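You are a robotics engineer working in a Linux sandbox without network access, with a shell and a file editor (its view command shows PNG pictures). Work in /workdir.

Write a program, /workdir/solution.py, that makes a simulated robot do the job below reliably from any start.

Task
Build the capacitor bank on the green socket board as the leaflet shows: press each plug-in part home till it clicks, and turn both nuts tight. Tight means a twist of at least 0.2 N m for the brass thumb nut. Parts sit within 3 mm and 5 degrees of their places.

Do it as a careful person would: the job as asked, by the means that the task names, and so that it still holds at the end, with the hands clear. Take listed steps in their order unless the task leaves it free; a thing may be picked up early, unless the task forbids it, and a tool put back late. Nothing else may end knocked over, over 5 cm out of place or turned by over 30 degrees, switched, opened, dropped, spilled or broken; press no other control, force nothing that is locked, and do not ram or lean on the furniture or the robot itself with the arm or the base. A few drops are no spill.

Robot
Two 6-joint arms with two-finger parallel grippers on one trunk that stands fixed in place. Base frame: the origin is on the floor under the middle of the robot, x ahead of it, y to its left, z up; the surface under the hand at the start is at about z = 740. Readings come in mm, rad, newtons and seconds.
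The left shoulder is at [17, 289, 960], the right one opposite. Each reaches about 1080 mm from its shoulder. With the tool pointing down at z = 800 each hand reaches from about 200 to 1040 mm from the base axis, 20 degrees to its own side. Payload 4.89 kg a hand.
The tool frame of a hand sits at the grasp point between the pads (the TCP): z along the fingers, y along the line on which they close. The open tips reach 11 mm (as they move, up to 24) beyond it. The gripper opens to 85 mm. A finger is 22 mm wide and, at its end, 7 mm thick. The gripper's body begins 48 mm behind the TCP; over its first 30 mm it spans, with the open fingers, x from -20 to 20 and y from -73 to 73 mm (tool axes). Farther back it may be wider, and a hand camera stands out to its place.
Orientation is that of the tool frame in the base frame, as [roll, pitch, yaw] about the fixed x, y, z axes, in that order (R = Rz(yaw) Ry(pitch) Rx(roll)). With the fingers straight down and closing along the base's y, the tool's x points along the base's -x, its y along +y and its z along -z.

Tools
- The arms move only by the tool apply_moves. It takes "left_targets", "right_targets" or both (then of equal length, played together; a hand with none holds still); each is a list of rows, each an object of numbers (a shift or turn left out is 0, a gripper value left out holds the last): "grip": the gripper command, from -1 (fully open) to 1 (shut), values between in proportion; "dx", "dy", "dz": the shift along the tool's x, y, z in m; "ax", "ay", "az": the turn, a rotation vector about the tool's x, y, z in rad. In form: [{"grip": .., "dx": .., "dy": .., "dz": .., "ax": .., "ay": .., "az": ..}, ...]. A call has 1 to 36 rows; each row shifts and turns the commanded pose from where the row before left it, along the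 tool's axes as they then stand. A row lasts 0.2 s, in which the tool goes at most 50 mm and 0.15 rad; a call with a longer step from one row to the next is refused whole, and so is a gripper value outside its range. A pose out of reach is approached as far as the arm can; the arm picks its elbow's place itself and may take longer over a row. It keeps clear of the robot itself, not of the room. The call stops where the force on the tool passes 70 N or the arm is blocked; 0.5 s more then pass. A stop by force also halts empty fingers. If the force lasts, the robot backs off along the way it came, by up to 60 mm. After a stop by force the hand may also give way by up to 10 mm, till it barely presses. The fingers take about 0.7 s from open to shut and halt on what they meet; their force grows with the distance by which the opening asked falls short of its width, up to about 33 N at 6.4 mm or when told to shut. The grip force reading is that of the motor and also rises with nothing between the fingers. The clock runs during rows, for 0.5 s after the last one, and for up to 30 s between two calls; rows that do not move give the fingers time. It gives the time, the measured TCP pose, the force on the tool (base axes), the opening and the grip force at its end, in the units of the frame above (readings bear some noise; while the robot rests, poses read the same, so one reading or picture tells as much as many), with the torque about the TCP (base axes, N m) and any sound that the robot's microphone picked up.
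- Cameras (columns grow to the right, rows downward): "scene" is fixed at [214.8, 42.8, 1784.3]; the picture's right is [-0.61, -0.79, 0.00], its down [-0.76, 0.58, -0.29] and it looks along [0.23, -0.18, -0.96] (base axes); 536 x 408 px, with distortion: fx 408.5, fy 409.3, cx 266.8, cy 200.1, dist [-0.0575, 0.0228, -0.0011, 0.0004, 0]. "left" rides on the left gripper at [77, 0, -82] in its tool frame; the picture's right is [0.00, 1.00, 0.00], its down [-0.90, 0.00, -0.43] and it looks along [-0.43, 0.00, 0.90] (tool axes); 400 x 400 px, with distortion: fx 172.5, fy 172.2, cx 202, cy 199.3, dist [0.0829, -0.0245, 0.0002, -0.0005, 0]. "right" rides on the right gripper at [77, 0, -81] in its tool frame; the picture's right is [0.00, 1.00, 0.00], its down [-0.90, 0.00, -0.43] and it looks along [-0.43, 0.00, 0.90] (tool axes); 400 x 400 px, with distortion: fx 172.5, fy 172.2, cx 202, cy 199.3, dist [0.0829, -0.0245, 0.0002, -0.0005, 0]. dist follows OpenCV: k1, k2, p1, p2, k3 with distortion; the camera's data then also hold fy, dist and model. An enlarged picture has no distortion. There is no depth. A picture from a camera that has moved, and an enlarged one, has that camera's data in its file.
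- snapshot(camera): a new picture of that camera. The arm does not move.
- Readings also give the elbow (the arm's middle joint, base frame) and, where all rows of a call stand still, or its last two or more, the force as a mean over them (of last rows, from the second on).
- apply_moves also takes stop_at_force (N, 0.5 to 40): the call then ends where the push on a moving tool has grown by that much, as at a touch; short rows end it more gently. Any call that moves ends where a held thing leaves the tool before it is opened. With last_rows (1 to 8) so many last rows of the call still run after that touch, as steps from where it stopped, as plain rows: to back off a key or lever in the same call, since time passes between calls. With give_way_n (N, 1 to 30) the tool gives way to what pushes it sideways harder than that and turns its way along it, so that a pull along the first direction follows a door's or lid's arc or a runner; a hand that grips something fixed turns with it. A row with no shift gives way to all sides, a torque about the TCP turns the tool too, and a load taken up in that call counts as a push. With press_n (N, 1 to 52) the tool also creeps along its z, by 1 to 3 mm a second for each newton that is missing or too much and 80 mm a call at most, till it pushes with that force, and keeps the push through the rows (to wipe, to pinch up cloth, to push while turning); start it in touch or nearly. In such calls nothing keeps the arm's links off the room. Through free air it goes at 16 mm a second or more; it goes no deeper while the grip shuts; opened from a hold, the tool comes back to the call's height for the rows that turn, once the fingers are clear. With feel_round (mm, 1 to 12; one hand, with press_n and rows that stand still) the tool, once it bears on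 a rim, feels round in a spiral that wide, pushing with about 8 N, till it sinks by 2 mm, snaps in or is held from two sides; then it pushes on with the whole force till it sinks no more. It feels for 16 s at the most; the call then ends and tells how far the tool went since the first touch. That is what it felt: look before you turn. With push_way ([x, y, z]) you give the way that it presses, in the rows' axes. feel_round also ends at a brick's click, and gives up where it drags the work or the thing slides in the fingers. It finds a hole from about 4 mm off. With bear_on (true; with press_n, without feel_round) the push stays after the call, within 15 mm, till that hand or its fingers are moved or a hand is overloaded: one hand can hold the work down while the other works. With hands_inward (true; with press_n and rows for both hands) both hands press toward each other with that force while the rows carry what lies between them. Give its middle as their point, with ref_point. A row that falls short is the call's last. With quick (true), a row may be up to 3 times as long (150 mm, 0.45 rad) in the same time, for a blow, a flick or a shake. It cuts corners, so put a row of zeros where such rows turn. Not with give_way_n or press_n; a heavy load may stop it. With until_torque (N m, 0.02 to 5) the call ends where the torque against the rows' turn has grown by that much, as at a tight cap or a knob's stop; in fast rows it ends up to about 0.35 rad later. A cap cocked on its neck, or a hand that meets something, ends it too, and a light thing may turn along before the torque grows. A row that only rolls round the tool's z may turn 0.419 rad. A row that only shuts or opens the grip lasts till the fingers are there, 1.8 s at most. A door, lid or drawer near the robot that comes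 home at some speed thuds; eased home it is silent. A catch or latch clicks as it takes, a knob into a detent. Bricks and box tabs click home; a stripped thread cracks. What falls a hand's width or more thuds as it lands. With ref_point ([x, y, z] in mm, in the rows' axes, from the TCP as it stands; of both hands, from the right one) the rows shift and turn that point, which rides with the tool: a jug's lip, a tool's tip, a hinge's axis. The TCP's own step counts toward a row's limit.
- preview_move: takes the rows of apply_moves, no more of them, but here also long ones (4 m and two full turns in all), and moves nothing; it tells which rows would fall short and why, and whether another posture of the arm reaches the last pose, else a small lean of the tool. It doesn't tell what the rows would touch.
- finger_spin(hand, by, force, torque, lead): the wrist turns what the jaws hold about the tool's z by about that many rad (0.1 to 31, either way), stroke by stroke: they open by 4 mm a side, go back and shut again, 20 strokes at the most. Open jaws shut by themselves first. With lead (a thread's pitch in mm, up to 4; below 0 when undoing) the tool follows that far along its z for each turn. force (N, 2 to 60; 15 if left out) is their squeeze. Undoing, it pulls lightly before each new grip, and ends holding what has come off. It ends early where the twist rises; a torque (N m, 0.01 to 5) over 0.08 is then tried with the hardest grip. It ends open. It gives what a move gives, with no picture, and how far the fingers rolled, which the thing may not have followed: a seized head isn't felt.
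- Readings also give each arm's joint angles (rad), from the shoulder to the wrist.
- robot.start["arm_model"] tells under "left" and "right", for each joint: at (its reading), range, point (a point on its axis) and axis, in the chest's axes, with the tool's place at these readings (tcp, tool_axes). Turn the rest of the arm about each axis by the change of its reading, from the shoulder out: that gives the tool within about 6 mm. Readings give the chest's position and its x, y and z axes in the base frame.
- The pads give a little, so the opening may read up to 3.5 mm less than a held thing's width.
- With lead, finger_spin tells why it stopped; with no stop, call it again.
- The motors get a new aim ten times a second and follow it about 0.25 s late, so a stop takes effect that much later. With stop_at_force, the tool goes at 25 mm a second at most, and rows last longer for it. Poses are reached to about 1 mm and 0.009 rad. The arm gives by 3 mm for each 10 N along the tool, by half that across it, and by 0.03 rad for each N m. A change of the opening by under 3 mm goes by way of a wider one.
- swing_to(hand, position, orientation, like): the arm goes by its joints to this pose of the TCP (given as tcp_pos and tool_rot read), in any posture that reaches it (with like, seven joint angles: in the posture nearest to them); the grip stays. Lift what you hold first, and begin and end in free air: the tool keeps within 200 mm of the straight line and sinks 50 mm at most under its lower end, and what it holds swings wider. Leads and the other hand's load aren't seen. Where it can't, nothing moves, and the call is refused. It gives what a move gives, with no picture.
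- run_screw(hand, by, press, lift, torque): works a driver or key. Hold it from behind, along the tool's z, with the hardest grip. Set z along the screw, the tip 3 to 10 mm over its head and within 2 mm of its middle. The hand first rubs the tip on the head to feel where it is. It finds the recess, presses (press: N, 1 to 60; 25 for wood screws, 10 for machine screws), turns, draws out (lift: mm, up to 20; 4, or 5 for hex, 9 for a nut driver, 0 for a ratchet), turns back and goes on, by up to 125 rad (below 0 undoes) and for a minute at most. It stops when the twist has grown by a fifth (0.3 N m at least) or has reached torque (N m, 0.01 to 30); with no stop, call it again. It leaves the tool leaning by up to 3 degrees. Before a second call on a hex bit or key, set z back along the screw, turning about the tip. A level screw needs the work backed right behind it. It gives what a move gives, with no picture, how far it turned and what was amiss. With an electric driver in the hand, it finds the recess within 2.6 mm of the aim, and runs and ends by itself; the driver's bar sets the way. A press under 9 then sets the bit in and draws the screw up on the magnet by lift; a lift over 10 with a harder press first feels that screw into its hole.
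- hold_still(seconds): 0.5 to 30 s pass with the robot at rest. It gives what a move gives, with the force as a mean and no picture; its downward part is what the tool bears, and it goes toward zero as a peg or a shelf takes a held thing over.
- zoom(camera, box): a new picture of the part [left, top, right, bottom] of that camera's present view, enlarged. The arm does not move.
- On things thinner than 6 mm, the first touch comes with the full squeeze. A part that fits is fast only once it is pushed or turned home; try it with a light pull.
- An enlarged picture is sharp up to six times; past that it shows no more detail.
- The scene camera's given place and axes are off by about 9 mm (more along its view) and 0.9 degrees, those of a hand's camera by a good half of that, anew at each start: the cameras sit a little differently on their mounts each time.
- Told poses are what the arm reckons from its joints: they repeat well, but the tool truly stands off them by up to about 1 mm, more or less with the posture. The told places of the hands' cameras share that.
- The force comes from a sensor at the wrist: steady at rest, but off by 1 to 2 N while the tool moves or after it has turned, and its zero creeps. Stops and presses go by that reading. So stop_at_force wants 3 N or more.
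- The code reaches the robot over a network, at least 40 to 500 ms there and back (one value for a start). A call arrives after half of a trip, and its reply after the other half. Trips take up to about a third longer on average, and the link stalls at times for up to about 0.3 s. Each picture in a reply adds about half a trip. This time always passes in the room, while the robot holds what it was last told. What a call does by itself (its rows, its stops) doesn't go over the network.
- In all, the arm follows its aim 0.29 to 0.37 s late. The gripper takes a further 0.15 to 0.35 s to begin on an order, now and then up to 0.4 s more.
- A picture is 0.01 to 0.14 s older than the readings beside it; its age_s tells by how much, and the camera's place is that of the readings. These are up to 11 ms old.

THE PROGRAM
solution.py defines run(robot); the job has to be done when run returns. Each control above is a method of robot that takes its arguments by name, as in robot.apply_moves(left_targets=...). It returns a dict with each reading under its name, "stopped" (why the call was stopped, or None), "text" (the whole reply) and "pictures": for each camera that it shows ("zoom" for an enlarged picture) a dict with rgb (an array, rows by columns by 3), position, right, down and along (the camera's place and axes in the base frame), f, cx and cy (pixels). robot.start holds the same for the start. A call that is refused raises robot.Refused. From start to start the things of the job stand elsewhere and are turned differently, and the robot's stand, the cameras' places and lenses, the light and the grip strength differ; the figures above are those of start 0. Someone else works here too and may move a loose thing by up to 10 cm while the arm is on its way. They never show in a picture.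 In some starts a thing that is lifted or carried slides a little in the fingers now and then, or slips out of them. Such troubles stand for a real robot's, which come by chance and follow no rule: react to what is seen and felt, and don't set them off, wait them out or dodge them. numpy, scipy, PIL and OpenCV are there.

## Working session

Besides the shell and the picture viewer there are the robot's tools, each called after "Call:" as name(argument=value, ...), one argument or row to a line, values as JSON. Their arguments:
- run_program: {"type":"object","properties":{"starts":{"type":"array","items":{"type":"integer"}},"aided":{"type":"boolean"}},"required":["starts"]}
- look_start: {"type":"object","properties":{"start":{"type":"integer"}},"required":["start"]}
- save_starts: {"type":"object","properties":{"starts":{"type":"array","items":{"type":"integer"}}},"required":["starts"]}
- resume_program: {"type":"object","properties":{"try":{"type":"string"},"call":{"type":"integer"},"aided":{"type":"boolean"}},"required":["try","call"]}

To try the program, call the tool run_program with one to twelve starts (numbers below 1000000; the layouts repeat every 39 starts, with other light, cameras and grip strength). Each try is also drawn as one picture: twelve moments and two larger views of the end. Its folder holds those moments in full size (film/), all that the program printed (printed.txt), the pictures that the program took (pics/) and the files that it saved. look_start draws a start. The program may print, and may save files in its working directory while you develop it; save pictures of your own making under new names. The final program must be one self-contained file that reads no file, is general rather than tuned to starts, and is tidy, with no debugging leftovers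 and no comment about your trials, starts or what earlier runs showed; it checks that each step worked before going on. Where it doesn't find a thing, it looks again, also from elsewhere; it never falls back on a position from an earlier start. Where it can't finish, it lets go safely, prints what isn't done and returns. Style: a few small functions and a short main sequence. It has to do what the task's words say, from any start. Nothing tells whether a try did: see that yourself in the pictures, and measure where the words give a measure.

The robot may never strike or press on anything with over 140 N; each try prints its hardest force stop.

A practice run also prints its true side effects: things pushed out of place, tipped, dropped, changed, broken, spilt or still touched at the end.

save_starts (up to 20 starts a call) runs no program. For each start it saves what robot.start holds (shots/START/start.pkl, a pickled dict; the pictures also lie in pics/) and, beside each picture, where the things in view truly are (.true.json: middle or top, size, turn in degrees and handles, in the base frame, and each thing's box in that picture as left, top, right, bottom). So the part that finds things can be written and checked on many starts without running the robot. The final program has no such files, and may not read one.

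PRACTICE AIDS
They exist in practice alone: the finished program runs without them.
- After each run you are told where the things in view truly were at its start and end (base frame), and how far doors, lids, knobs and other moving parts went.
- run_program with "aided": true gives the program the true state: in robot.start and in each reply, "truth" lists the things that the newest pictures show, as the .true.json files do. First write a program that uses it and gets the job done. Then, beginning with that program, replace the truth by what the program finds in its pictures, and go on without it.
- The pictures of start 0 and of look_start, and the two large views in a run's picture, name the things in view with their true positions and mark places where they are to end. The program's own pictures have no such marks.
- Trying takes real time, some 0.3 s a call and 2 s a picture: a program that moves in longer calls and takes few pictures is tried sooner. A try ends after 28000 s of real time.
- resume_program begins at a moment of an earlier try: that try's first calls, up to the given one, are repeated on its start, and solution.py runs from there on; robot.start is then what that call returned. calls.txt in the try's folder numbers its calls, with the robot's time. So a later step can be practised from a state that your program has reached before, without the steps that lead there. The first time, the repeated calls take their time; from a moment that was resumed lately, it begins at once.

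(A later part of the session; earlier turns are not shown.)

```bash
cd /workdir; cat dev/p3.py; diff dev_032/p3.py dev/p3.py | head -5; diff dev_032/p4.py dev/p4.py
```

```text
# ---------------------------------------------------------------- planning grips

PAD = np.array([(x, 0, -z) for x in range(-10, 11, 2) for z in range(3, 37, 2)], float)
APPROACH = 35
HANDOVER = 1.5


class Grip:
    """A way to hold a part: the tool's pose in the part's frame. The firmer the hold, the lower its cost."""

    def __init__(self, kind, pose):
        self.kind, self.pose = kind, pose
        self.width = round(kind.size[np.abs(pose[:3, 1]).argmax()])
        self.lean = np.degrees(np.arccos(np.clip(-pose[2, 2], -1, 1)))
        pads = PAD + (0, 0, tip(self.width))
        touching = np.all([kind.distance(carry(pose, pads + (0, side * (self.width / 2 - 1.2), 0))) < 0
                           for side in (-1, 1)], axis=0)
        part = carry(inv(pose), np.r_[[kind.middle], kind.whole.vertices])
        self.area, self.off_centre, depth = 4 * touching.sum(), abs(part[0, 0]), tip(self.width) - part[:, 2].min()
        self.cost = np.inf
        if self.area > 40 and depth < 36:
            self.cost = 200 / self.area + norm(pads[touching].mean(0) - part[0]) / 25 + depth / 100

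    def seating_cost(self):
        """How ill this grip suits putting the part in its place."""
        most_lean, most_off = {NUT: (4, 2), BAR: (18, 45)}.get(self.kind, (22, 9))
        if self.lean > most_lean or self.off_centre > most_off or self.kind is CAPACITOR and self.width < 40:
            return np.inf
        return self.cost + self.lean / 20 + self.off_centre / 8


@functools.cache
def grips(kind):
    """All the usable ways to hold a part of this kind."""
    closings = [turn('z', 90), np.eye(4), turn('x', 90)]
    places, depths = (0, -8, 8, -15, 15), (-9, -6, -3, 0, 3, 5, 7, 10, 13)
    if kind is NUT:
        closings, places, depths = kind.spins[:12] + closings[2:], (0,), (-3, 0, 3, 5, 6.5)
    if kind is BAR:   # a fallen bar may lean on something, and be free only near an end
        closings, places = closings[1:] + [turn('x', -24), turn('x', 24)], (0, -15, 15, -40, 40, -70, 70, -103, 103)
    found = []
    for closing, angle in itertools.product(closings, range(0, 360, 15)):
        axes = frame(kind.middle) @ closing @ turn('y', angle)
        width = kind.size[np.abs(axes[:3, 1]).argmax()]
        for across, depth in itertools.product(places, depths):
            pose = axes @ shift(across, 0, depth - tip(min(width, 80)))
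            if width < 60 and Grip(kind, pose).cost < np.inf and (
                    not kind.pins or fingers(round(width), 7).clearance(pose, [(kind.pin_shape, np.eye(4))]) > 2):
                found += [Grip(kind, pose), Grip(kind, pose @ turn('z', 180))]
    return found


def sweep(tool):
    """Poses along the last stretch of a hand's way to a part."""
    return [tool @ shift(z=-back) for back in (0, APPROACH / 2, APPROACH)]


@functools.cache
def can_share(giving, taking, spare=True):
    """Whether two hands can hold a part together, and come and go; with room to spare, or only just."""
    margin = spare * (0.7 if giving.kind is NUT else 3)
    angle = np.degrees(np.arccos(np.clip(giving.pose[:3, 2] @ taking.pose[:3, 2], -1, 1)))
    pairs = [(giving.pose, pose) for pose in sweep(taking.pose)] + [(sweep(giving.pose)[1], taking.pose)]
    return 55 < angle < 155 and all(
        model(giving.width, 5).clearance(one, [(model(taking.width, 5), other)]) > margin
        for model in (fingers, hand) for one, other in pairs)


def meeting(giver, giving, taker, taking):
    """Where to hold a part so that both arms reach it with these grips, or None."""
    a, b = giving.pose[:3, 2], taking.pose[:3, 2]
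    across, down = (a - b) / norm(a - b), (a + b) / norm(a + b)
    axes = np.diag((giver.side, -giver.side, -1)) @ np.array([np.cross(across, down), across, down])
    for yaw, roll in itertools.product((0, 30, -30), (0, 20, -20)):
        pose = shift(430) @ turn('z', yaw) @ turn('x', roll) @ frame(axes=axes) @ frame(-giving.kind.middle)
        lowest = min(giving.kind.whole.lowest(pose), *(hand(grip.width, 7).lowest(pose @ grip.pose)
                                                       for grip in (giving, taking)))
        pose = shift(z=FREE_AIR - lowest) @ pose
        if all(arm.reaches(*(pose @ grip.pose @ shift(z=-back) for back in (0, 45, 90)))
               for arm, grip in ((giver, giving), (taker, taking))):
            return pose
    return None


class Surroundings:
    """The room round a loose part: the things known to be there, and what fresh views show to be free."""

    def __init__(self, part, things, views):
        self.part, self.things, self.views = part, things, views
        self.floors = [view.floor(things + [part.thing]) for view in views]

    def admit(self, shape, pose, margin):
        points = carry(pose, shape.skin)
        points = points[points[:, 2] < TABLE + 77]
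        points = points[self.part.kind.distance(carry(inv(self.part.pose), points)) > 3.4]
        seen_free = not len(points) or np.any([view.sample(floor, points) < points[:, 2] - 1
                                               for view, floor in zip(self.views, self.floors)], axis=0).all()
        return seen_free and shape.clearance(shift(z=margin - 1) @ pose, self.things) > margin


Route = collections.namedtuple('Route', 'cost grip meeting')
Pick = collections.namedtuple('Pick', 'cost arm grip play part views')


class Planner:
    """Chooses the grips that bring a part from the table to one seat."""

    def __init__(self, bench, kind, place):
        self.bench, self.arms, self.kind, self.place = bench, bench.arms, kind, place
        self.finals = sorted((grip for grip in grips(kind) if grip.seating_cost < np.inf and grip.off_centre < 1),
                             key=lambda grip: grip.seating_cost)
        self.relays = sorted((grip for grip in grips(kind) if kind is NUT and grip.width < 20),
                             key=lambda grip: grip.cost)   # a nut is turned over by way of a grip on its faces
        self.route, self.failed = functools.cache(self.route), []

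    @property
    def seat(self):
        return self.bench.board @ self.place

    def other(self, arm):
        return self.arms[arm is self.arms[0]]

    def seated(self, arm, grip):
        """The tool's pose when the part, held so, is in its seat; None where that cannot be."""
        if grip.seating_cost < np.inf:
            tools = [self.seat @ spin @ grip.pose for spin in self.kind.spins]
            for tool in sorted(tools, key=lambda tool: apart(tool, DOWN)[1] + apart(tool, arm.tool)[1] / 2):
                room = hand(grip.width, 4).clearance(shift(z=2) @ tool, self.bench.fixed)
                if room > 3 and arm.reaches(tool, shift(z=80) @ tool):
                    return tool
        return None

    def route(self, arm, grip):
        """How to go on with a part held so: with this grip, with the other hand's, or by laying it aside."""
        taker = self.other(arm)
        best = Route(self.finals[0].seating_cost + 5, None, None)
        if grip.seating_cost < best.cost and self.seated(arm, grip) is not None:
            best = Route(grip.seating_cost, grip, None)
        for taking in self.finals + self.relays:
            relay = taking.seating_cost == np.inf
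            cost = HANDOVER + (self.finals[0].seating_cost + 1.5 * HANDOVER if relay else taking.seating_cost)
            if cost < best.cost and can_share(grip, taking) and (relay or self.seated(taker, taking) is not None):
                pose = meeting(arm, grip, taker, taking)
                if pose is not None:
                    return Route(cost, taking, pose)
        return best

    def pick(self, room):
        """The best way to lift a part, or None if it is hemmed in."""
        part, options, best = room.part, [], None
        if self.kind.whole.clearance(shift(z=8) @ self.bench.way_out(part) @ part.pose, room.things) < -2:
            return None
        for grip in grips(self.kind):
            tool = part.pose @ grip.pose
            if tool[2, 2] < -0.75 and fingers(grip.width, 4).lowest(tool) > TABLE + 2:
                cost = grip.cost + np.arccos(min(-tool[2, 2], 1)) * 2.5 + apart(tool, DOWN)[1] / 600
                cost += 2 * sum(max(apart(tool, failed)) < 10 for failed in self.failed)
                onward = min(grip.seating_cost, self.finals[0].seating_cost + HANDOVER)
                options += [(cost + extra, onward, grip, play, margin)
                            for extra, play, margin in ((0, 7, 5), (0.5, 5, 3), (1.2, 3.5, 1.2))]
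        for cost, onward, grip, play, margin in sorted(options, key=lambda option: option[0] + option[1]):
            if best and cost + onward > best.cost:
                break
            tool = part.pose @ grip.pose
            if all(room.admit(hand(grip.width, play), pose, margin) for pose in sweep(tool)):
                for arm in self.arms:
                    if arm.reaches(sweep(tool)[-1], tool, shift(z=110) @ tool):
                        total = cost + max(0, -arm.side * tool[1, 3]) / 300 + self.route(arm, grip).cost
                        if not best or total < best.cost:
                            best = Pick(total, arm, grip, play, part, room.views)
        return best

    def ways_clear(self, room):
        """The shifts along which a hemmed-in part can slide, the best first."""
        kind, part = self.kind, room.part

        def trail(way):
            return [frame(way * share + (0, 0, 4)) @ part.pose for share in (0.25, 0.5, 0.75, 1)]

        def crowding(way):
            return -kind.clearance(trail(way)[-1], room.things)

        if kind is BAR:   # sideways, where it may push its light rest a little, or else endways off the board
            along = part.pose[:3, 0] * (1, 1, 0) * np.sign(part.pose[:3, 0] @ (part.centre - self.seat[:3, 3]))
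            ways = sorted((np.cross(along, (0, 0, side)) for side in (-18, 18)), key=crowding) + [along * 40]
            firm = [thing for thing in room.things if thing[0] is not BAR_REST]
            return [way for way in ways if all(kind.clearance(pose, firm) > -1 for pose in trail(way))]
        inward = self.seat[:3, 3] - (150, 0, 0) - part.centre
        ways = [turn('z', heading)[:3, 0] * 40 for heading in range(0, 360, 20)]
        return sorted((way for way in ways if way @ inward > 0
                       and all(room.admit(kind, pose, -1) for pose in trail(way))), key=crowding)

    def drag(self, room):
        """An arm, a pose for its shut fingertips on a hemmed-in part, and a shift that draws the part clear."""
        part, skin = room.part, carry(room.part.pose, self.kind.skin)
        top = (*part.centre[:2], skin[norm(skin - part.centre, axis=1) < 30, 2].max())
        for way in self.ways_clear(room):
            for tilt, yaw, arm in itertools.product((0, -15, 15, -30), range(0, 360, 30), self.arms):
                tool = frame(top) @ turn('z', yaw) @ DOWN @ turn('y', tilt) @ shift(z=-tip(0))
                poses = [frame(way * share + (0, 0, 4)) @ tool for share in (0, 0.5, 1)]
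                if all(room.admit(hand(0, 0), pose, 3) for pose in poses) and arm.reaches(*poses):
                    return arm, tool, frame(way)
        return None
29c29
<         most_lean, most_off = (4, 2) if self.kind is NUT else (22, 40 if self.kind is BAR else 9)
---
>         most_lean, most_off = {NUT: (4, 2), BAR: (18, 45)}.get(self.kind, (22, 9))
39c39
161,162c161,162
<     def free_spot(self, near):
<         """A bare spot on the table in front of the board."""
---
>     def free_spot(self, near, radius):
>         """A bare spot on the table in front of the board, of this radius if there is one."""
168c168
<         merits = np.minimum(room, 75) - norm(plan.points[..., :2] - near[:2], axis=2) / 40
---
>         merits = np.minimum(room, radius) - norm(plan.points[..., :2] - near[:2], axis=2) / 40
172,178c172,175
<         """Sets the part that a hand holds down on a bare spot, or the bar on its rest."""
<         kind, grip = arm.load.kind, arm.load
<         if kind is BAR and self.rest is not None:
<             poses = [self.rest @ spin for spin in kind.spins]
<         else:
<             level, spot = levelled(kind, DOWN @ inv(grip.pose)), self.free_spot(arm.tool[:3, 3])
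<             poses = [kind.resting(turn('z', yaw) @ level, *spot[:2]) for yaw in range(0, 360, 45)]
---
>         """Sets the part that a hand holds down on a bare spot."""
>         kind, grip, things = arm.load.kind, arm.load, self.fixed + self.others()
>         level, spot = levelled(kind, DOWN @ inv(grip.pose)), self.free_spot(arm.tool[:3, 3], max(75, kind.size[0] / 2))
>         poses = [kind.resting(turn('z', yaw) @ level, *spot[:2]) for yaw in range(0, 360, 45)]
182c179
<         pose = min(poses, key=lambda pose: apart(pose @ grip.pose, DOWN)[1])
---
>         pose = min(poses, key=lambda pose: apart(pose @ grip.pose, DOWN)[1] - 10 * kind.clearance(pose, things))
228c225
<         if not arm.feel(shift(z=-6) @ tool, 4):
---
>         if not arm.feel(shift(z=-12) @ tool, 4):
```

```bash
cd /workdir; sed -n 1,330p dev/p2.py
```

```text
# ---------------------------------------------------------------- shapes

class Prism:
    """A convex profile drawn out along z and put in place, with points along its edges."""

    def __init__(self, profile, low, high, place=np.eye(4), spacing=3.0):
        up = np.array([0.0, 0, 1])
        ring = np.c_[profile, np.zeros(len(profile))]
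        ahead = np.roll(ring, -1, axis=0)
        sides = np.cross(ahead - ring, up) / norm(ahead - ring, axis=1, keepdims=True)
        self.vertices = carry(place, np.r_[ring + low * up, ring + high * up])
        self.normals = np.r_[sides, [up, -up]] @ place[:3, :3].T
        self.reaches = (self.vertices @ self.normals.T).max(0)
        rows = []
        for a, b, side, before in zip(ring, ahead, sides, np.roll(sides, 1, axis=0)):
            for start, end, other in ((a + low * up, b + low * up, -up), (a + high * up, b + high * up, up),
                                      (a + low * up, a + high * up, before)):
                count = max(1, round(norm(end - start) / spacing))
                rows += [(start + (end - start) * (i + 0.5) / count, (end - start) / norm(end - start), other, side)
                         for i in range(count)]
        self.edges = np.array(rows) @ place[:3, :3].T   # point, direction and the two faces' normals
        self.edges[:, 0] += place[:3, 3]

    def distance(self, points):
        """How far points lie outside at least; below zero inside."""
        return (points @ self.normals.T - self.reaches).max(-1)


def block(low, high, place=np.eye(4), spacing=3.0):
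    return Prism(corners(low[:2], high[:2])[[0, 2, 3, 1]], low[2], high[2], place, spacing)


def rod(radius, low, high, place=np.eye(4), facets=24, spacing=3.0):
    angles = np.arange(facets) * 2 * np.pi / facets
    return Prism(radius * np.c_[np.cos(angles), np.sin(angles)], low, high, place, spacing)


class Shape:
    """A thing made of prisms."""

    def __init__(self, bodies):
        self.bodies = bodies
        self.vertices = np.concatenate([body.vertices for body in bodies])
        self.skin = np.concatenate([self.vertices] + [body.edges[:, 0] for body in bodies])
        self.middle = (self.vertices.min(0) + self.vertices.max(0)) / 2
        self.size = np.ptp(self.vertices, axis=0)

    def distance(self, points):
        return np.min([body.distance(points) for body in self.bodies], axis=0)

    def centre(self, pose):
        return carry(pose, self.middle)

    def lowest(self, pose):
        return carry(pose, self.vertices)[:, 2].min()

    def clearance(self, pose, things):
        """The least gap between this shape and the things, given as (shape, pose)."""
        least = 30.0
        for other, place in things:
            between = inv(place) @ pose
            for a, b, into_a in ((other, self, between), (self, other, inv(between))):
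                points = carry(into_a, b.skin)
                points = points[(np.abs(points - a.middle) < a.size / 2 + max(least, 0)).all(1)]
                if len(points):
                    least = min(least, a.distance(points).min())
        return least


def lettering(lines, half_thickness):
    """Points on both broad faces of a part, and how much ink its label has at each."""
    half, top = max(line[1] for line in lines) + 1, max(line[3] for line in lines) + 1
    low = min(line[2] for line in lines) - 1
    x, z = np.meshgrid(np.arange(-half, half, 0.5), np.arange(low, top, 0.5))
    ink = np.zeros(x.shape, np.float32)
    for text, half_width, foot, head in lines:
        paper = cv2.putText(np.zeros((90, 700), np.uint8), text, (10, 70), cv2.FONT_HERSHEY_SIMPLEX, 2, 255, 7)
        left, upper, width, height = cv2.boundingRect(paper)
        spots = np.dstack([left + (x / half_width + 1) * width / 2, upper + (head - z) / (head - foot) * height])
        ink += cv2.remap(cv2.GaussianBlur(paper, (0, 0), 4), spots.astype(np.float32), None, cv2.INTER_LINEAR)
    front = np.c_[x.ravel(), np.full(x.size, -half_thickness), z.ravel()]
    return (front, front * (-1, -1, 1)), ink.ravel()


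class Kind(Shape):
    """A sort of part. Its frame sits in the middle of its underside: x along its width, z up."""

    def __init__(self, name, colour, bodies, bores=(), pin_x=None, label=None, spin=180, entry=9, rounding=0.8):
        super().__init__(bodies)
        self.name, self.colour, self.label, self.entry = name, colour, label, entry
        self.shade = {'yellow': 'warm', 'brass': 'warm', 'red': 'rosy', 'white': None}.get(colour, colour)
        self.spins = [turn('z', angle) for angle in range(0, 360, spin)]
        self.pins = [rod(1.5, -8, 0, shift(x), 6) for x in ((-pin_x, pin_x) if pin_x else ())]
        self.whole, self.pin_shape = Shape(bodies + self.pins), self.pins and Shape(self.pins)
        edges = np.concatenate([body.edges for body in bodies])
        for own, other in ((2, 3), (3, 2)):
            edges = edges[self.distance(edges[:, 0] + 0.6 * edges[:, own] - 0.3 * edges[:, other]) > 0]
        rims = [bore.edges[np.abs((bore.edges[:, 2] * bore.edges[:, 3]).sum(1)) < 0.1] for bore in bores]
        self.edges = np.concatenate([edges] + [rim[:, [0, 1, 2, 2]] for rim in rims])
        self.sharp = np.arange(len(self.edges)) >= len(edges)
        self.sharp[:len(edges)] = (edges[:, 2] * edges[:, 3]).sum(1) < 0.5
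        self.rounding = rounding * (self.sharp & (np.arange(len(self.edges)) < len(edges)))

    def spun(self, pose, rotation):
        """The pose turned about the part's own middle."""
        return pose @ frame(self.middle) @ rotation @ frame(-self.middle)

    def resting(self, rotation, x, y):
        """The part turned so, with its middle at x, y and its lowest point on the table."""
        middle = carry(rotation, self.middle)
        return shift(x - middle[0], y - middle[1], TABLE - self.whole.lowest(rotation)) @ rotation


class Part:
    """A loose part, with how surely it was seen."""

    def __init__(self, kind, pose, score):
        self.kind, self.pose, self.score = kind, pose, score
        self.centre, self.thing = kind.centre(pose), (kind.whole, pose)
        self.sure = score > (0.82 if kind in (RESISTOR, NUT) else 0.72)


ACROSS = shift(z=19) @ turn('x', 90)
CAPACITOR = Kind('capacitor', 'yellow', [block((-21, -10, 0), (21, 10, 32))], pin_x=14, rounding=1.3,
                 label=lettering([('0.33 uF', 13.2, 18.5, 24), ('1200 V', 12, 10, 15.5)], 10))
SENSOR = Kind('sensor', 'blue', [block((-17, -8, 0), (17, 8, 18.5)), rod(15, -8, 8, ACROSS)],
              bores=[rod(5, -8, 8, ACROSS, 12)], pin_x=10, rounding=1.0)
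RESISTOR = Kind('resistor', 'white', [block((-24, -7, 0), (24, 7, 18))], pin_x=18)
BAR = Kind('clamp bar', 'red', [block((-114, -11, 0), (114, 11, 10), spacing=5)],
           bores=[rod(3.65, 0, 10, shift(x), 12) for x in (-102, 102)], entry=21)
NUT = Kind('thumb nut', 'brass', [rod(13, 8, 18), rod(9, 0, 8)], bores=[rod(3.3, 0, 18, facets=12)], spin=15, entry=11)
KINDS = [BAR, CAPACITOR, SENSOR, NUT, RESISTOR]

# The board's frame sits in its middle at the height of the sockets' tops, y along the capacitors' row.
CAPACITOR_SEATS = [shift(20, y) for y in (70, 42, 14, -14, -42, -70)]
SENSOR_SEAT = shift(-38, 52) @ turn('z', 90)
RESISTOR_SEAT = shift(-38, -52) @ turn('z', 90)
STEPS = ([(CAPACITOR, seat) for seat in CAPACITOR_SEATS] + [(SENSOR, SENSOR_SEAT), (RESISTOR, RESISTOR_SEAT)]
         + [(BAR, shift(20, 0, 33) @ turn('z', 90))] + [(NUT, shift(20, y, 43)) for y in (102, -102)])
HOLES = np.array([carry(seat, (side * pin_x, 0, -0.3)) for side in (-1, 1) for seat, pin_x in
                  [(seat, 14) for seat in CAPACITOR_SEATS] + [(SENSOR_SEAT, 10), (RESISTOR_SEAT, 18)]])
PLATE = Kind('board', 'green', [block((-60, -120, -22), (60, 120, -12), spacing=6)], rounding=0)
BOARD = Shape(PLATE.bodies + [block((-3, -84, -12), (43, 84, 0), spacing=6), block((-49, 32, -12), (-27, 72, 0)),
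                              block((-48, -78, -12), (-28, -26, 0))]
              + [rod(radius, -12, top, shift(20, y), 6) for y in (-102, 102) for radius, top in ((7, 33), (4, 54))])
BAR_REST = Shape([block((-70, -6, 0), (70, 6, 6))] + [block((x - 5, -25, 0), (x + 5, 25, 10)) for x in (-75, 75)])
WOODWORK = Kind('bar rest', 'warm', BAR_REST.bodies, rounding=0)
PALM = Shape([block((-20, -73, -80), (20, 73, -53))])

# Room that the hands keep out of: the leaflet with what is behind it, and (in the board's frame) chart and wall.
LEAFLET = Shape([Prism([(0, 0), (260, 0), (260, 266), (135, 266)], -211, 211, turn('x', 90), 8)])
BACKDROP = Shape([Prism([(190, -22), (390, -22), (340, 280)], 455, 900, turn('x', 90), 12),
                  block((385, -900, -22), (600, 600, 800), spacing=100)])


def tip(gap):
    """How far the fingers reach beyond the tool's grasp point at this opening."""
    return 24 - 57.15 * (1 - np.sqrt(1 - (gap / 114.3 - 0.122) ** 2))


@functools.cache
def fingers(width, play=0):
    """The room that the fingers take up as they close on this width from so far off each side."""
    end = tip(width)
    return Shape([block((-11, width / 2, end - 38), (11, width / 2 + play + thickness, end - short), turn('z', side))
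                  for thickness, short in ((7, 0), (13, 6)) for side in (0, 180)])


@functools.cache
def hand(width, play):
    """The fingers, their links, the gripper's body, the camera and the wrist."""
    half, end = width / 2 + play, tip(width)
    links = np.array([(half + 13, end - 35), (half + 31.5, end - 45), (68, -62), (68, -93)])
    links = cv2.convexHull(np.r_[links, links * (-1, 1)].astype(np.float32))[:, 0]
    return Shape(fingers(width, play).bodies + [
        Prism(links, -14, 14, turn('z', 90) @ turn('x', 90), 6),
        block((-20, -half - 13, -80), (20, half + 13, end - 38), spacing=6),
        block((-53, -22, -110), (0, 22, -74), spacing=10), block((0, -23, -113), (108, 23, -66), spacing=10),
        rod(45, -150, -78, facets=12, spacing=12), rod(62, -310, -150, facets=12, spacing=20)])


# ---------------------------------------------------------------- pictures

def ramp(values, zero, one):
    return np.clip((values - zero) / (one - zero), 0, 1)


def disc(radius):
    return cv2.getStructuringElement(cv2.MORPH_ELLIPSE, (2 * round(radius) + 1,) * 2)


COLOURS = {   # from how much redder and yellower than the table a pixel is, and how much brighter
    'yellow': lambda red, yellow, bright: ramp(yellow, 0.35, 0.65) * ramp(red, 0.5, 0.35),
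    'brass': lambda red, yellow, bright: ramp(yellow + ramp(bright, 0, 0.3) * 0.2, 0.2, 0.45) * ramp(red, 0.55, 0.4),
    'warm': lambda red, yellow, bright: ramp(yellow + ramp(bright, 0, 0.3) * 0.15, 0.15, 0.4) * ramp(red, 0.8, 0.6),
    'blue': lambda red, yellow, bright: ramp(-red, 0.1, 0.25) * ramp(-yellow, 0.15, 0.35),
    'red': lambda red, yellow, bright: ramp(red, 0.55, 0.8) * ramp(yellow, 0.5, 0.3),
    'rosy': lambda red, yellow, bright: ramp(red, 0.35, 0.6) * ramp(yellow, 0.5, 0.3),
    'green': lambda red, yellow, bright: ramp(-red, 0.1, 0.25) * ramp(yellow, -0.2, -0.1),
    'pink': lambda red, yellow, bright: ramp(red, 0.1, 0.2) * ramp(red, 0.7, 0.6) * ramp(yellow, 0.05, -0.05),
    'white': lambda red, yellow, bright: (ramp(-yellow - red, 0.02, 0.07) * ramp(np.hypot(red, yellow), 0.3, 0.2)
                                          * ramp(bright, -0.5, 0)),
    'table': lambda red, yellow, bright: ramp(np.hypot(red, yellow * 0.6), 0.16, 0.1) * ramp(bright, -1.5, -1.2),
    'marked': lambda red, yellow, bright: ramp(np.hypot(red, yellow), 0.03, 0.07),
}


class View:
    """A picture from a hand camera, with the pose that the hand had."""

    def __init__(self, arm, picture):
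        self.arm, self.told = arm, arm.told
        self.focus, self.centre = picture['f'], (picture['cx'], picture['cy'])
        self.rgb = cv2.GaussianBlur(picture['rgb'].astype(np.float32), (0, 0), 0.7)
        logs = np.log(cv2.GaussianBlur(self.rgb, (0, 0), 0.8) + 8)
        self.tints = np.dstack([logs[..., 0] - logs[..., 1], logs[..., 1] - logs[..., 2],
                                logs[..., 1] - np.percentile(logs[..., 1], 65)]).astype(np.float32)
        self.glare = ramp(self.rgb[..., :2].min(2), 220, 238) * ramp(self.tints[..., 2], 0.05, 0.15)
        self.masks, self.in_front = {}, []

    @property
    def camera(self):
        return frame(self.arm.offset) @ self.told @ self.arm.mount

    def project(self, points):
        seen = carry(inv(self.camera), points)
        return seen[..., :2] / np.maximum(seen[..., 2:], 1) * self.focus + self.centre

    def sample(self, image, points):
        """The image's values where these points appear; not a number outside the picture."""
        spots = self.project(points).astype(np.float32)
        rows = spots.reshape(-1, spots.shape[-2], 2)
        values = np.concatenate([cv2.remap(image, rows[first:first + 30000], None, cv2.INTER_LINEAR,
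                                           borderValue=(np.nan,) * 4) for first in range(0, len(rows), 30000)])
        return values.reshape(spots.shape[:-1] + image.shape[2:])

    def mask(self, colour):
        if colour not in self.masks:
            tints = self.tints - np.r_[self.arm.table_tint, 0].astype(np.float32)
            shining = self.glare * (colour in ('brass', 'warm'))   # metal may mirror a lamp
            self.masks[colour] = np.maximum(COLOURS[colour](*tints.transpose(2, 0, 1)), shining).astype(np.float32)
        return self.masks[colour]

    def pixel(self, point):
        """The size of a pixel at this point."""
        return carry(inv(self.camera), point)[2] / self.focus

    def silhouette(self, points):
        """Which pixels a convex thing with these corners covers."""
        hull = cv2.convexHull(np.clip(self.project(points), -1e4, 1e4).round().astype(np.int32))
        covered = cv2.fillConvexPoly(np.zeros(self.rgb.shape[:2], np.uint8), hull, 1)
        return cv2.dilate(covered, np.ones((5, 5))) > 0

    def floor(self, things):
        """For each pixel, how high the thing that it shows may be; the line of sight is free above that."""
        heights = np.full(self.rgb.shape[:2], TABLE + 75, np.float32)
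        for colour, height in (('yellow', 22), ('pink', 16), ('green', 11), ('table', 0)):
            heights[self.mask(colour) > 0.5] = TABLE + height
        for shape, pose in things:
            for body in shape.bodies:
                points = carry(pose, body.vertices)
                covered = self.silhouette(points)
                heights[covered] = np.minimum(heights[covered], TABLE if shape is LEAFLET else points[:, 2].max())
        pixel = (self.camera[2, 3] - TABLE) / self.focus
        return cv2.dilate(cv2.erode(heights, disc(3 / pixel)), disc(4 / pixel))

    def dark_spots(self, radius):
        """The middles of small dark spots of about this radius in pixels."""
        grey = self.rgb.max(axis=2)
        depth = 1 - grey / np.maximum(cv2.morphologyEx(grey, cv2.MORPH_CLOSE, disc(2.5 * radius)), 30)
        labels, count = ndimage.label(depth > 0.4)
        areas = np.bincount(labels.ravel()) / (np.pi * radius ** 2)
        wanted = [i for i in range(1, count + 1) if 0.2 < areas[i] < 4]
        return np.reshape(ndimage.center_of_mass(depth - 0.35, labels, wanted), (-1, 2))[:, ::-1]


class Plan:
    """How much of a colour the views show over a stretch of the table, seen from above."""
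    CELL = 2.0

    def __init__(self, views, colour, low, high, z, things=()):
        self.low = np.array(low[:2], float)
        x, y = np.meshgrid(*(np.arange(a, b, self.CELL) for a, b in zip(low[:2], high[:2])), indexing='ij')
        self.points = np.dstack([x, y, np.full(x.shape, z)])
        masks = [view.mask(colour).copy() for view in views]
        for (shape, pose), (view, mask) in itertools.product(things, zip(views, masks)):
            if shape is LEAFLET or isinstance(shape, Kind):
                mask[view.silhouette(carry(pose, shape.vertices))] = np.nan
        layers = np.array([view.sample(mask, self.points) for view, mask in zip(views, masks)])
        self.values = (np.nansum(layers, 0) / np.maximum(np.isfinite(layers).sum(0), 1)).astype(np.float32)

    def match(self, outline, yaws, margin=6):
        """For each cell, how well the outline fits there with a free margin round it, and at which yaw."""
        half = int((norm(outline[:, :2], axis=1).max() + margin) / self.CELL) + 2
        scores = []
        for yaw in yaws:
            hull = cv2.convexHull(((carry(turn('z', yaw), outline)[:, 1::-1] / self.CELL + half) * 16).astype(np.int32))
            inner = cv2.fillConvexPoly(np.zeros((2 * half + 1,) * 2, np.float32), hull, 1, shift=4)
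            ring = cv2.dilate(inner, disc(margin / self.CELL)) - inner
            scores.append(cv2.filter2D(self.values, -1, inner / inner.sum() - 0.6 * ring / ring.sum(),
                                       borderType=cv2.BORDER_CONSTANT))
        return np.max(scores, axis=0), np.array(yaws)[np.argmax(scores, axis=0)]

    def best(self, half_x, half_y, yaws, margin):
        """The pose and the score of the rectangle that fits best."""
        scores, turns = self.match(corners((-half_x, -half_y, 0), (half_x, half_y, 0)), yaws, margin)
        cell = np.unravel_index(scores.argmax(), scores.shape)
        return frame(self.points[cell]) @ turn('z', turns[cell]), scores[cell]


# ---------------------------------------------------------------- fitting parts to pictures

def visible_edges(kind, pose, view):
    """Points on the edges that the view shows, the way across each, its weight, and whether it is outline."""
    points, along, one, other = kind.edges.transpose(1, 0, 2)
    rays = carry(inv(pose), view.camera[:3, 3]) - points
    rays /= norm(rays, axis=1, keepdims=True)
    facing = ((one * rays).sum(1) > 0) * 1 + ((other * rays).sum(1) > 0)
    shown = (facing == 1) | ((facing == 2) & kind.sharp)
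    if len(kind.bodies) > 1:
        shown &= kind.distance(points + rays * np.array([2, 5, 9, 15])[:, None, None]).min(0) > -0.3
    for shape, place in view.in_front:
        sight = points[shown] + rays[shown] * np.arange(2, max(60, kind.size[0]), 4)[:, None, None]
        free = shape.distance(carry(inv(place) @ pose, sight)).min(0) > -0.5
        shown[shown] = free | ~free.any()
    across = np.cross(along, rays)
    weights = norm(across, axis=1) + 1e-9
    across *= (np.where((across * (one + other)).sum(1) < 0, -1, 1) / weights)[:, None]
```

```bash
cd /workdir; sed -n 330,623p dev/p2.py
```

```text
    across *= (np.where((across * (one + other)).sum(1) < 0, -1, 1) / weights)[:, None]
    overhang = np.abs((one * across).sum(1)) + np.abs((other * across).sum(1)) - 1
    rounding = np.where(facing == 1, overhang, 0.3 * ((one + other) * across).sum(1)) * kind.rounding
    points = points - across * rounding[:, None]
    groups, weights = np.abs(along[shown]).argmax(1), weights[shown]
    weights = weights * (weights.sum() / 3 + 5) / (np.bincount(groups, weights)[groups] + 5)   # short edges count too
    return carry(pose, points[shown]), across[shown] @ pose[:3, :3].T, weights, facing[shown] == 1


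def edge_strength(view, colour, points, across, outline, offsets, half):
    """How strong an edge of a thing of this colour each point has, at each offset across it."""
    inner, outer = (points[:, None] + across[:, None] * (offsets + side * half)[:, None] for side in (-1, 1))
    one, other = view.sample(view.rgb, inner), view.sample(view.rgb, outer)
    strength = norm(one - other, axis=2) / (7 + 0.04 * norm(one + other, axis=2))
    if colour:
        within, beyond = (view.sample(view.mask(colour), line) for line in (inner, outer))
        strength *= np.where(outline[:, None], ramp(within, 0, 0.6) * (1 - 0.5 * ramp(beyond, 0.7, 1)),
                             ramp(np.maximum(within, beyond), 0, 0.6))
    return strength


def refine(kind, pose, views, play=(10, 10, 6, 20, 20, 20), axes=np.eye(4), reaches=(7, 7, 5, 5, 3, 3, 2, 1.3, 1.3)):
    """Moves the pose till the part's edges lie on those in the views; play tells how free it is along the axes."""
    stiffness = np.diag(1 / np.r_[play[:3], np.radians(play[3:])] ** 2)
    gone = np.zeros(6)
    for reach in reaches:
        pivot = frame(kind.centre(pose), axes[:3, :3])
        slopes, misses, trusts = [], [], []
        for view in views:
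            points, across, weights, outline = visible_edges(kind, pose, view)
            pixel = view.pixel(pivot[:3, 3])
            offsets = np.linspace(-1, 1, 25) * max(reach, 2 * pixel)
            strength = np.nan_to_num(edge_strength(view, kind.shade, points, across, outline, offsets,
                                                   max(1.3 * pixel, 0.4, reach / 8)))
            best = (np.sqrt(strength) * np.exp(-0.35 * np.linspace(-1, 1, 25) ** 2)).argmax(1)
            local = across @ pivot[:3, :3]
            slopes.append(np.c_[local, np.cross(carry(inv(pivot), points), local)])
            misses.append(offsets[best])
            trusts.append(weights * ramp(strength[np.arange(len(best)), best], 0.25, 1.2))
        slopes, misses, trusts = (np.concatenate(parts) for parts in (slopes, misses, trusts))
        step = np.zeros(6)
        for scale in (reach, reach / 3, reach / 4):
            weighted = slopes.T * trusts / (1 + ((misses - slopes @ step) / scale) ** 2) / 4
            step = np.linalg.solve(weighted @ slopes + stiffness, weighted @ misses - stiffness @ gone)
        gone += step
        pose = pivot @ nudge(step) @ inv(pivot) @ pose
    return pose


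def agreement(kind, pose, views):
    """From 0 to 1, how well the part's edges show in the views at this pose."""
    shares = []
    for view in views:
        points, across, weights, outline = visible_edges(kind, pose, view)
        pixel = view.pixel(kind.centre(pose))
        offsets = np.array([-1, 0, 1, -4, 4]) * max(0.2 + 0.5 * pixel, 0.5)
        strength = edge_strength(view, kind.shade, points, across, outline, offsets, max(1.3 * pixel, 0.4))
        strength = strength[:, :3].max(1) - 0.6 * strength[:, 3:].min(1)
        seen = np.isfinite(strength)
        if seen.mean() > 0.6:
            shares.append(np.average(ramp(strength[seen], 0.2, 0.9), weights=weights[seen]))
    return np.mean(shares) if shares else 0.0


def pin_evidence(kind, pose, views):
    """How clearly the pins and the label show where this pose has them."""
    evidence = 0.0
    for view in views:
        eye = carry(inv(pose), view.camera[:3, 3])
        for pin in kind.pins:
            points = pin.vertices.mean(0) + np.outer((-2.5, -1, 0.5, 2), (0, 0, 1))
            rays = (eye - points) / norm(eye - points, axis=1, keepdims=True)
            free = kind.distance(points + rays * np.arange(2, 40, 3)[:, None, None]).min(0) > 0.5
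            across = np.cross((0, 0, 1), rays)
            across = across / norm(across, axis=1, keepdims=True) @ pose[:3, :3].T
            strength = np.nan_to_num(edge_strength(view, None, carry(pose, points), across, None,
                                                   np.linspace(-2.5, 2.5, 11), 0.8))
            both_sides = np.minimum(strength[:, :5].max(1), strength[:, 6:].max(1))
            evidence += np.mean(free * (ramp(both_sides, 0.3, 1.2) - 0.35)) / 2
        if kind.label and abs(eye[1]) > 0.4 * norm(eye):
            faces, ink = kind.label
            shade = view.sample(view.rgb, carry(pose, faces[int(eye[1] > 0)]))[:, 0]
            if np.isfinite(shade).all() and shade.std() > 0:
                evidence += np.corrcoef(-shade, ink)[0, 1] - 0.2
    return evidence / len(views)


def merit(kind, pose, views):
    """Ranks the poses of a part: they must match the views and must not reach into the table."""
    sunk = TABLE - kind.whole.lowest(pose)
    upright = pose[2, 2] * (-0.04 if kind is NUT else 0.02)   # a nut on its head passes for an upright one
    return likeness(kind, pose, views) + 0.25 * pin_evidence(kind, pose, views) + upright - 0.05 * max(sunk - 1.5, 0)


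def flips(kind, pose):
    return [pose, kind.spun(pose, turn('y', 180))] if kind.pins and len(kind.bodies) == 1 else [pose]


def levelled(kind, pose):
    """The pose turned about the part's middle till its lowest face is level."""
    upright = pose[:3, np.abs(pose[2, :3]).argmax()]
    axis = np.cross(upright, (0, 0, np.sign(upright[2])))
    pivot = frame(kind.centre(pose))
    return pivot @ nudge(np.r_[0, 0, 0, axis / np.sinc(np.arcsin(norm(axis)) / np.pi)]) @ inv(pivot) @ pose


def settle(kind, pose, views):
    """Polishes a fit, and takes the part as level where that matches the views as well."""
    pose = refine(kind, pose, views, reaches=(3, 2, 2, 2, 1.3, 1.3, 1.3))
    level = refine(kind, levelled(kind, pose), views, (3, 3, 3, 0.01, 0.01, 5), reaches=(3, 2, 2, 1.3, 1.3))
    as_good = agreement(kind, level, views) > agreement(kind, pose, views) - 0.04
    return level if as_good or apart(level, pose)[1] < 9 else pose


def likeness(kind, pose, views):
    """From 0 to 1, how surely the views show such a part there. A flat nut must show its dark bore."""
    inside = carry(pose, kind.middle + (kind.skin - kind.middle) * np.array([0.5, 0.8])[:, None, None])
    fills = np.array([view.sample(view.mask(kind.colour), inside) for view in views])
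    fill = np.nansum(fills) / max(np.isfinite(fills).sum(), 1)
    score = agreement(kind, pose, views) * ramp(fill, 0, 0.35 if kind.colour == 'white' else 0.85)
    if kind is NUT and abs(pose[2, 2]) > 0.3:
        face = 18 if pose[2, 2] > 0 else 0
        points = carry(pose, [(0, 0, face), (7, 0, face), (-7, 0, face), (0, 7, face), (0, -7, face)])
        shades = np.array([view.sample(view.rgb, points)[:, 0] for view in views])
        score *= 0.7 + 0.3 * np.nan_to_num(ramp(shades[:, 0] / shades[:, 1:].min(1), 0.9, 0.6)).max()
    return score


def fit_in_fingers(kind, expected, tool, views):
    """The pose of a held part: the expected one, unless the views show that it has slid between the pads."""
    pivot = frame(kind.centre(expected), tool[:3, :3])
    angles, askew = ((0, -4, 4), 1.5) if kind is BAR else ((0, -20, 20, -45, 45, -70, 70), 0.3)

    def fit(x, z, angle, play, reaches):
        seed = pivot @ shift(x, 0, z) @ turn('y', angle) @ inv(pivot) @ expected
        return refine(kind, seed, views, play, tool, reaches)

    def worth(pose):
        slide = norm(kind.centre(pose) - pivot[:3, 3]) + apart(pose, expected)[1]
        return agreement(kind, pose, views) + 0.04 * (pose is unmoved) - min(slide / 150, 0.16)

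    unmoved = fit(0, 0, 0, (0.5, 0.3, 0.5, 0.3, 0.4, askew), (2, 1.3, 1, 1))
    near = [fit(x, z, 0, (2, 0.3, 2, 0.3, 1.5, askew), (3, 2, 2, 1.3, 1, 1))
            for x, z in ((0, 0), (3, 0), (-3, 0), (0, 3), (0, 7))]
    far = [fit(x, z, angle, (8, 0.3, 8, 0.5, 20, askew + 0.2), (5, 4, 3, 3, 2, 2, 1.3, 1, 1, 1))
           for x, z, angle in itertools.product((0, -7, 7), (0, 7), angles)]
    return max([unmoved] + near + far, key=worth)


def within(points, things, margin=2):
    return np.any([shape.distance(carry(inv(pose), points)) < margin for shape, pose in things], axis=0)


def ground(point, things):
    """How far above the table something rests that lies on these things at this point."""
    heights = np.arange(0, 66)
    return (heights * within(np.r_[point[:2], TABLE] + np.outer(heights, (0, 0, 1)), things, 0.5)).max()


def find_parts(kind, views, low, high, things):
    """The parts of this kind on a stretch of the table, apart from the things known already."""
    margin = kind.size.max() / 2 + 16
    plan = Plan(views, kind.colour, low - margin, high + margin, TABLE + 16, things)
    tilts = [turn('x', a) for a in ((0, 90) if kind is BAR else (0, 55, 90, 125, 180))]
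    tilts += [] if kind in (BAR, NUT) else [turn('y', 90)]
    yaws = np.arange(0, 180, 3) if kind is BAR else np.arange(0, 360, 15)
    matches = [plan.match(carry(tilt, kind.vertices - kind.middle), yaws) for tilt in tilts]
    overall = np.max([scores for scores, _ in matches], axis=0)
    inside = ((plan.points[..., :2] > low) & (plan.points[..., :2] < high)).all(2)
    peaks = np.argwhere((overall == ndimage.maximum_filter(overall, 9)) & (overall > 0.3) & inside)
    peaks = [(i, j) for i, j in peaks if not within(plan.points[i, j], [t for t in things if t[0] is not BOARD])]
    found = []
    for i, j in sorted(peaks, key=lambda cell: -overall[cell])[:16]:
        near = [view for view in views if np.isfinite(view.sample(view.rgb, plan.points[i, j][None])).all()] or views
        window = np.s_[max(i - 3, 0):i + 4, max(j - 3, 0):j + 4]
        poses, raised = [], shift(z=ground(plan.points[i, j], things))
        for tilt, (scores, turns) in zip(tilts, matches):
            cell = np.unravel_index(scores[window].argmax(), scores[window].shape)
            for flip in (0,) if kind is BAR else (0, 180):
                seed = kind.resting(turn('z', turns[window][cell] + flip) @ tilt, *plan.points[window][cell][:2])
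                poses += flips(kind, refine(kind, raised @ seed, near))
            if kind is NUT:
                poses.append(refine(kind, raised @ seed, near, (10, 10, 0.3, 0.3, 0.3, 20)))
        pose = settle(kind, max(poses, key=lambda pose: merit(kind, pose, near)), near)
        found.append(Part(kind, pose, likeness(kind, pose, near)))
    distinct = []
    for part in sorted(found, key=lambda part: -part.score):
        if part.score > 0.5 and not within(part.centre, things + [other.thing for other in distinct]):
            distinct.append(part)
    return distinct


# ---------------------------------------------------------------- the board and the cameras

def match_holes(view, board, doubt):
    """Which of the board's holes the view shows, and where; they may lie off by the doubt."""
    pixel = view.pixel(board[:3, 3])
    expected, spots = view.project(carry(board, HOLES)), view.dark_spots(1.7 / pixel)
    basis = np.c_[expected, np.ones(len(HOLES))]
    slides = (spots[:, None] - expected).reshape(-1, 2)
    best, most = (np.zeros(0, int), np.zeros((0, 2))), 10
    for slide in slides[norm(slides, axis=1) * pixel < doubt]:
        moved = expected + slide
        for tolerance in (8, 5, 3, 2):
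            gaps = norm(moved[:, None] - spots, axis=2) * pixel
            which = np.flatnonzero(gaps.min(1) < min(tolerance, doubt))
            where = spots[gaps.argmin(1)[which]]
            if len(which) > 5:
                moved = basis @ np.linalg.lstsq(basis[which], where, rcond=None)[0]
        worth = ramp(gaps.min(1), 3, 0).sum()
        if worth > most:
            best, most = (which, where), worth
    return best


def calibrate(arms, views, board):
    """Fits the board's pose, both cameras' mounts and the offset between the arms to the holes seen."""
    mounts = [arm.mount for arm in arms]
    spread = np.r_[50, 50, 1, 5, ([7] * 3 + [0.012] * 3) * 2, [0.7] * 3]

    def adopt(values):
        for arm, mount, change in zip(arms, mounts, (values[4:10], values[10:16])):
            arm.mount, arm.offset = mount @ nudge(change), values[16:] * arm.side / 2
        return frame(values[:3]) @ board @ turn('z', values[3])

    def misses(values):
        holes = carry(adopt(values), HOLES)
        return np.concatenate([(view.project(holes[which]) - spots).ravel() * view.pixel(board[:3, 3]) / 0.7
                               for view, (which, spots) in zip(views, sightings)] + [values / spread])

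    values = np.zeros(len(spread))
    for doubt in (30, 5, 2):
        sightings = [match_holes(view, adopt(values), doubt) for view in views]
        values = least_squares(misses, values, x_scale=spread, loss='soft_l1').x
    useful = [view.arm for view, (which, _) in zip(views, sightings) if len(which)]
    if min(map(useful.count, arms)) < 4 or np.abs(values / spread).max() > 5 or misses(values).std() > 0.7:
        adopt(np.zeros(len(spread)))
        raise Trouble('the holes of the board do not show clearly')
    return adopt(values)


def learn_table_tint(arm, views):
    """Notes the colour that the table in front of the robot has in this arm's camera."""
    x, y = np.meshgrid(np.arange(320, 560, 4), np.arange(-50, 250, 4) * arm.side)
    points = np.dstack([x, y, np.full(x.shape, TABLE)])
    tints = np.concatenate([view.sample(view.tints, points) for view in views if view.arm is arm])
    arm.table_tint = np.nanmedian(tints, axis=(0, 1))[:2]


def find_plate(views, low, high):
    """The pose of the board from its green plate, and how well that shows."""
    rough, _ = Plan(views, 'green', low, high, TABLE + 10).best(60, 120, np.arange(-40, 41, 2), 10)
    pose = refine(PLATE, at_height(rough, SOCKET_TOP), views, (10, 10, 0.01, 0.01, 0.01, 5))
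    return pose, agreement(PLATE, pose, views)


def find_rest(views, bar, last):
    """The pose of the bar's rest, under the bar or near where it last stood; None if it does not show."""
    for view in views:
        view.in_front = [bar.thing]
    guesses = [frame(bar.centre) @ turn('z', np.degrees(np.arctan2(*bar.pose[1::-1, 0])))] + [last] * (last is not None)
    fits = [refine(WOODWORK, at_height(guess, TABLE) @ shift(x, y), views, (10, 10, 0.01, 0.01, 0.01, 10))
            for guess, x, y in itertools.product(guesses, (0, -10, 10), (0, -10, 10, -20, 20))]
    best = max(fits, key=lambda pose: agreement(WOODWORK, pose, views))
    return best if agreement(WOODWORK, best, views) > 0.5 else None


def find_leaflet(views, board):
    """The pose of the leaflet's foot, from the lines printed between its panels."""
    up, across = np.arange(14, 140, 14), np.arange(-190, 200, 20)
    lines = np.array([(0, y, z) for y in np.arange(-202, 203, 101) for z in up]
                     + [(0, y, z) for y in across for z in (0, 8, 145)])
    lines = carry(turn('y', 27), lines)
    ridges = []
    for view in views:
        grey = view.rgb.mean(2)
        depth = 1 - grey / np.maximum(cv2.morphologyEx(grey, cv2.MORPH_CLOSE, np.ones((7, 7))), 30)
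        paper = ramp(ndimage.grey_opening(grey, 3) / np.percentile(grey, 80), 0.4, 0.6)
        ridges.append((ramp(depth, 0.02, 0.1) * paper).astype(np.float32))
    best = np.array([150.0, 0, 0])
    for steps, counts in (((4, 4, 1.5), (16, 28, 7)), ((1, 1, 0.4), (9, 4, 4))):
        grid = best + steps * (np.indices(2 * np.array(counts) + 1).reshape(3, -1).T - counts)
        turned = {yaw: carry(turn('z', yaw), lines) for yaw in set(grid[:, 2])}
        points = np.array([turned[yaw] + (x, y, 0) for x, y, yaw in grid]) + (*board[:2, 3], TABLE)
        total, count = 0, 0
        for view, ridge in zip(views, ridges):
            size = int(1.2 * steps[0] / view.pixel(board[:3, 3])) | 1
            values = view.sample(cv2.dilate(ridge, np.ones((size, size))) - cv2.blur(ridge, (31, 31)), points)
            total, count = total + np.nansum(values, 1), count + np.isfinite(values).sum(1)
        scores = total / (count + 60)
        best = grid[scores.argmax()]
    if scores.max() < 0.11:
        raise Trouble('the leaflet does not show clearly')
    return shift(*board[:2, 3] + best[:2], TABLE) @ turn('z', best[2])
```

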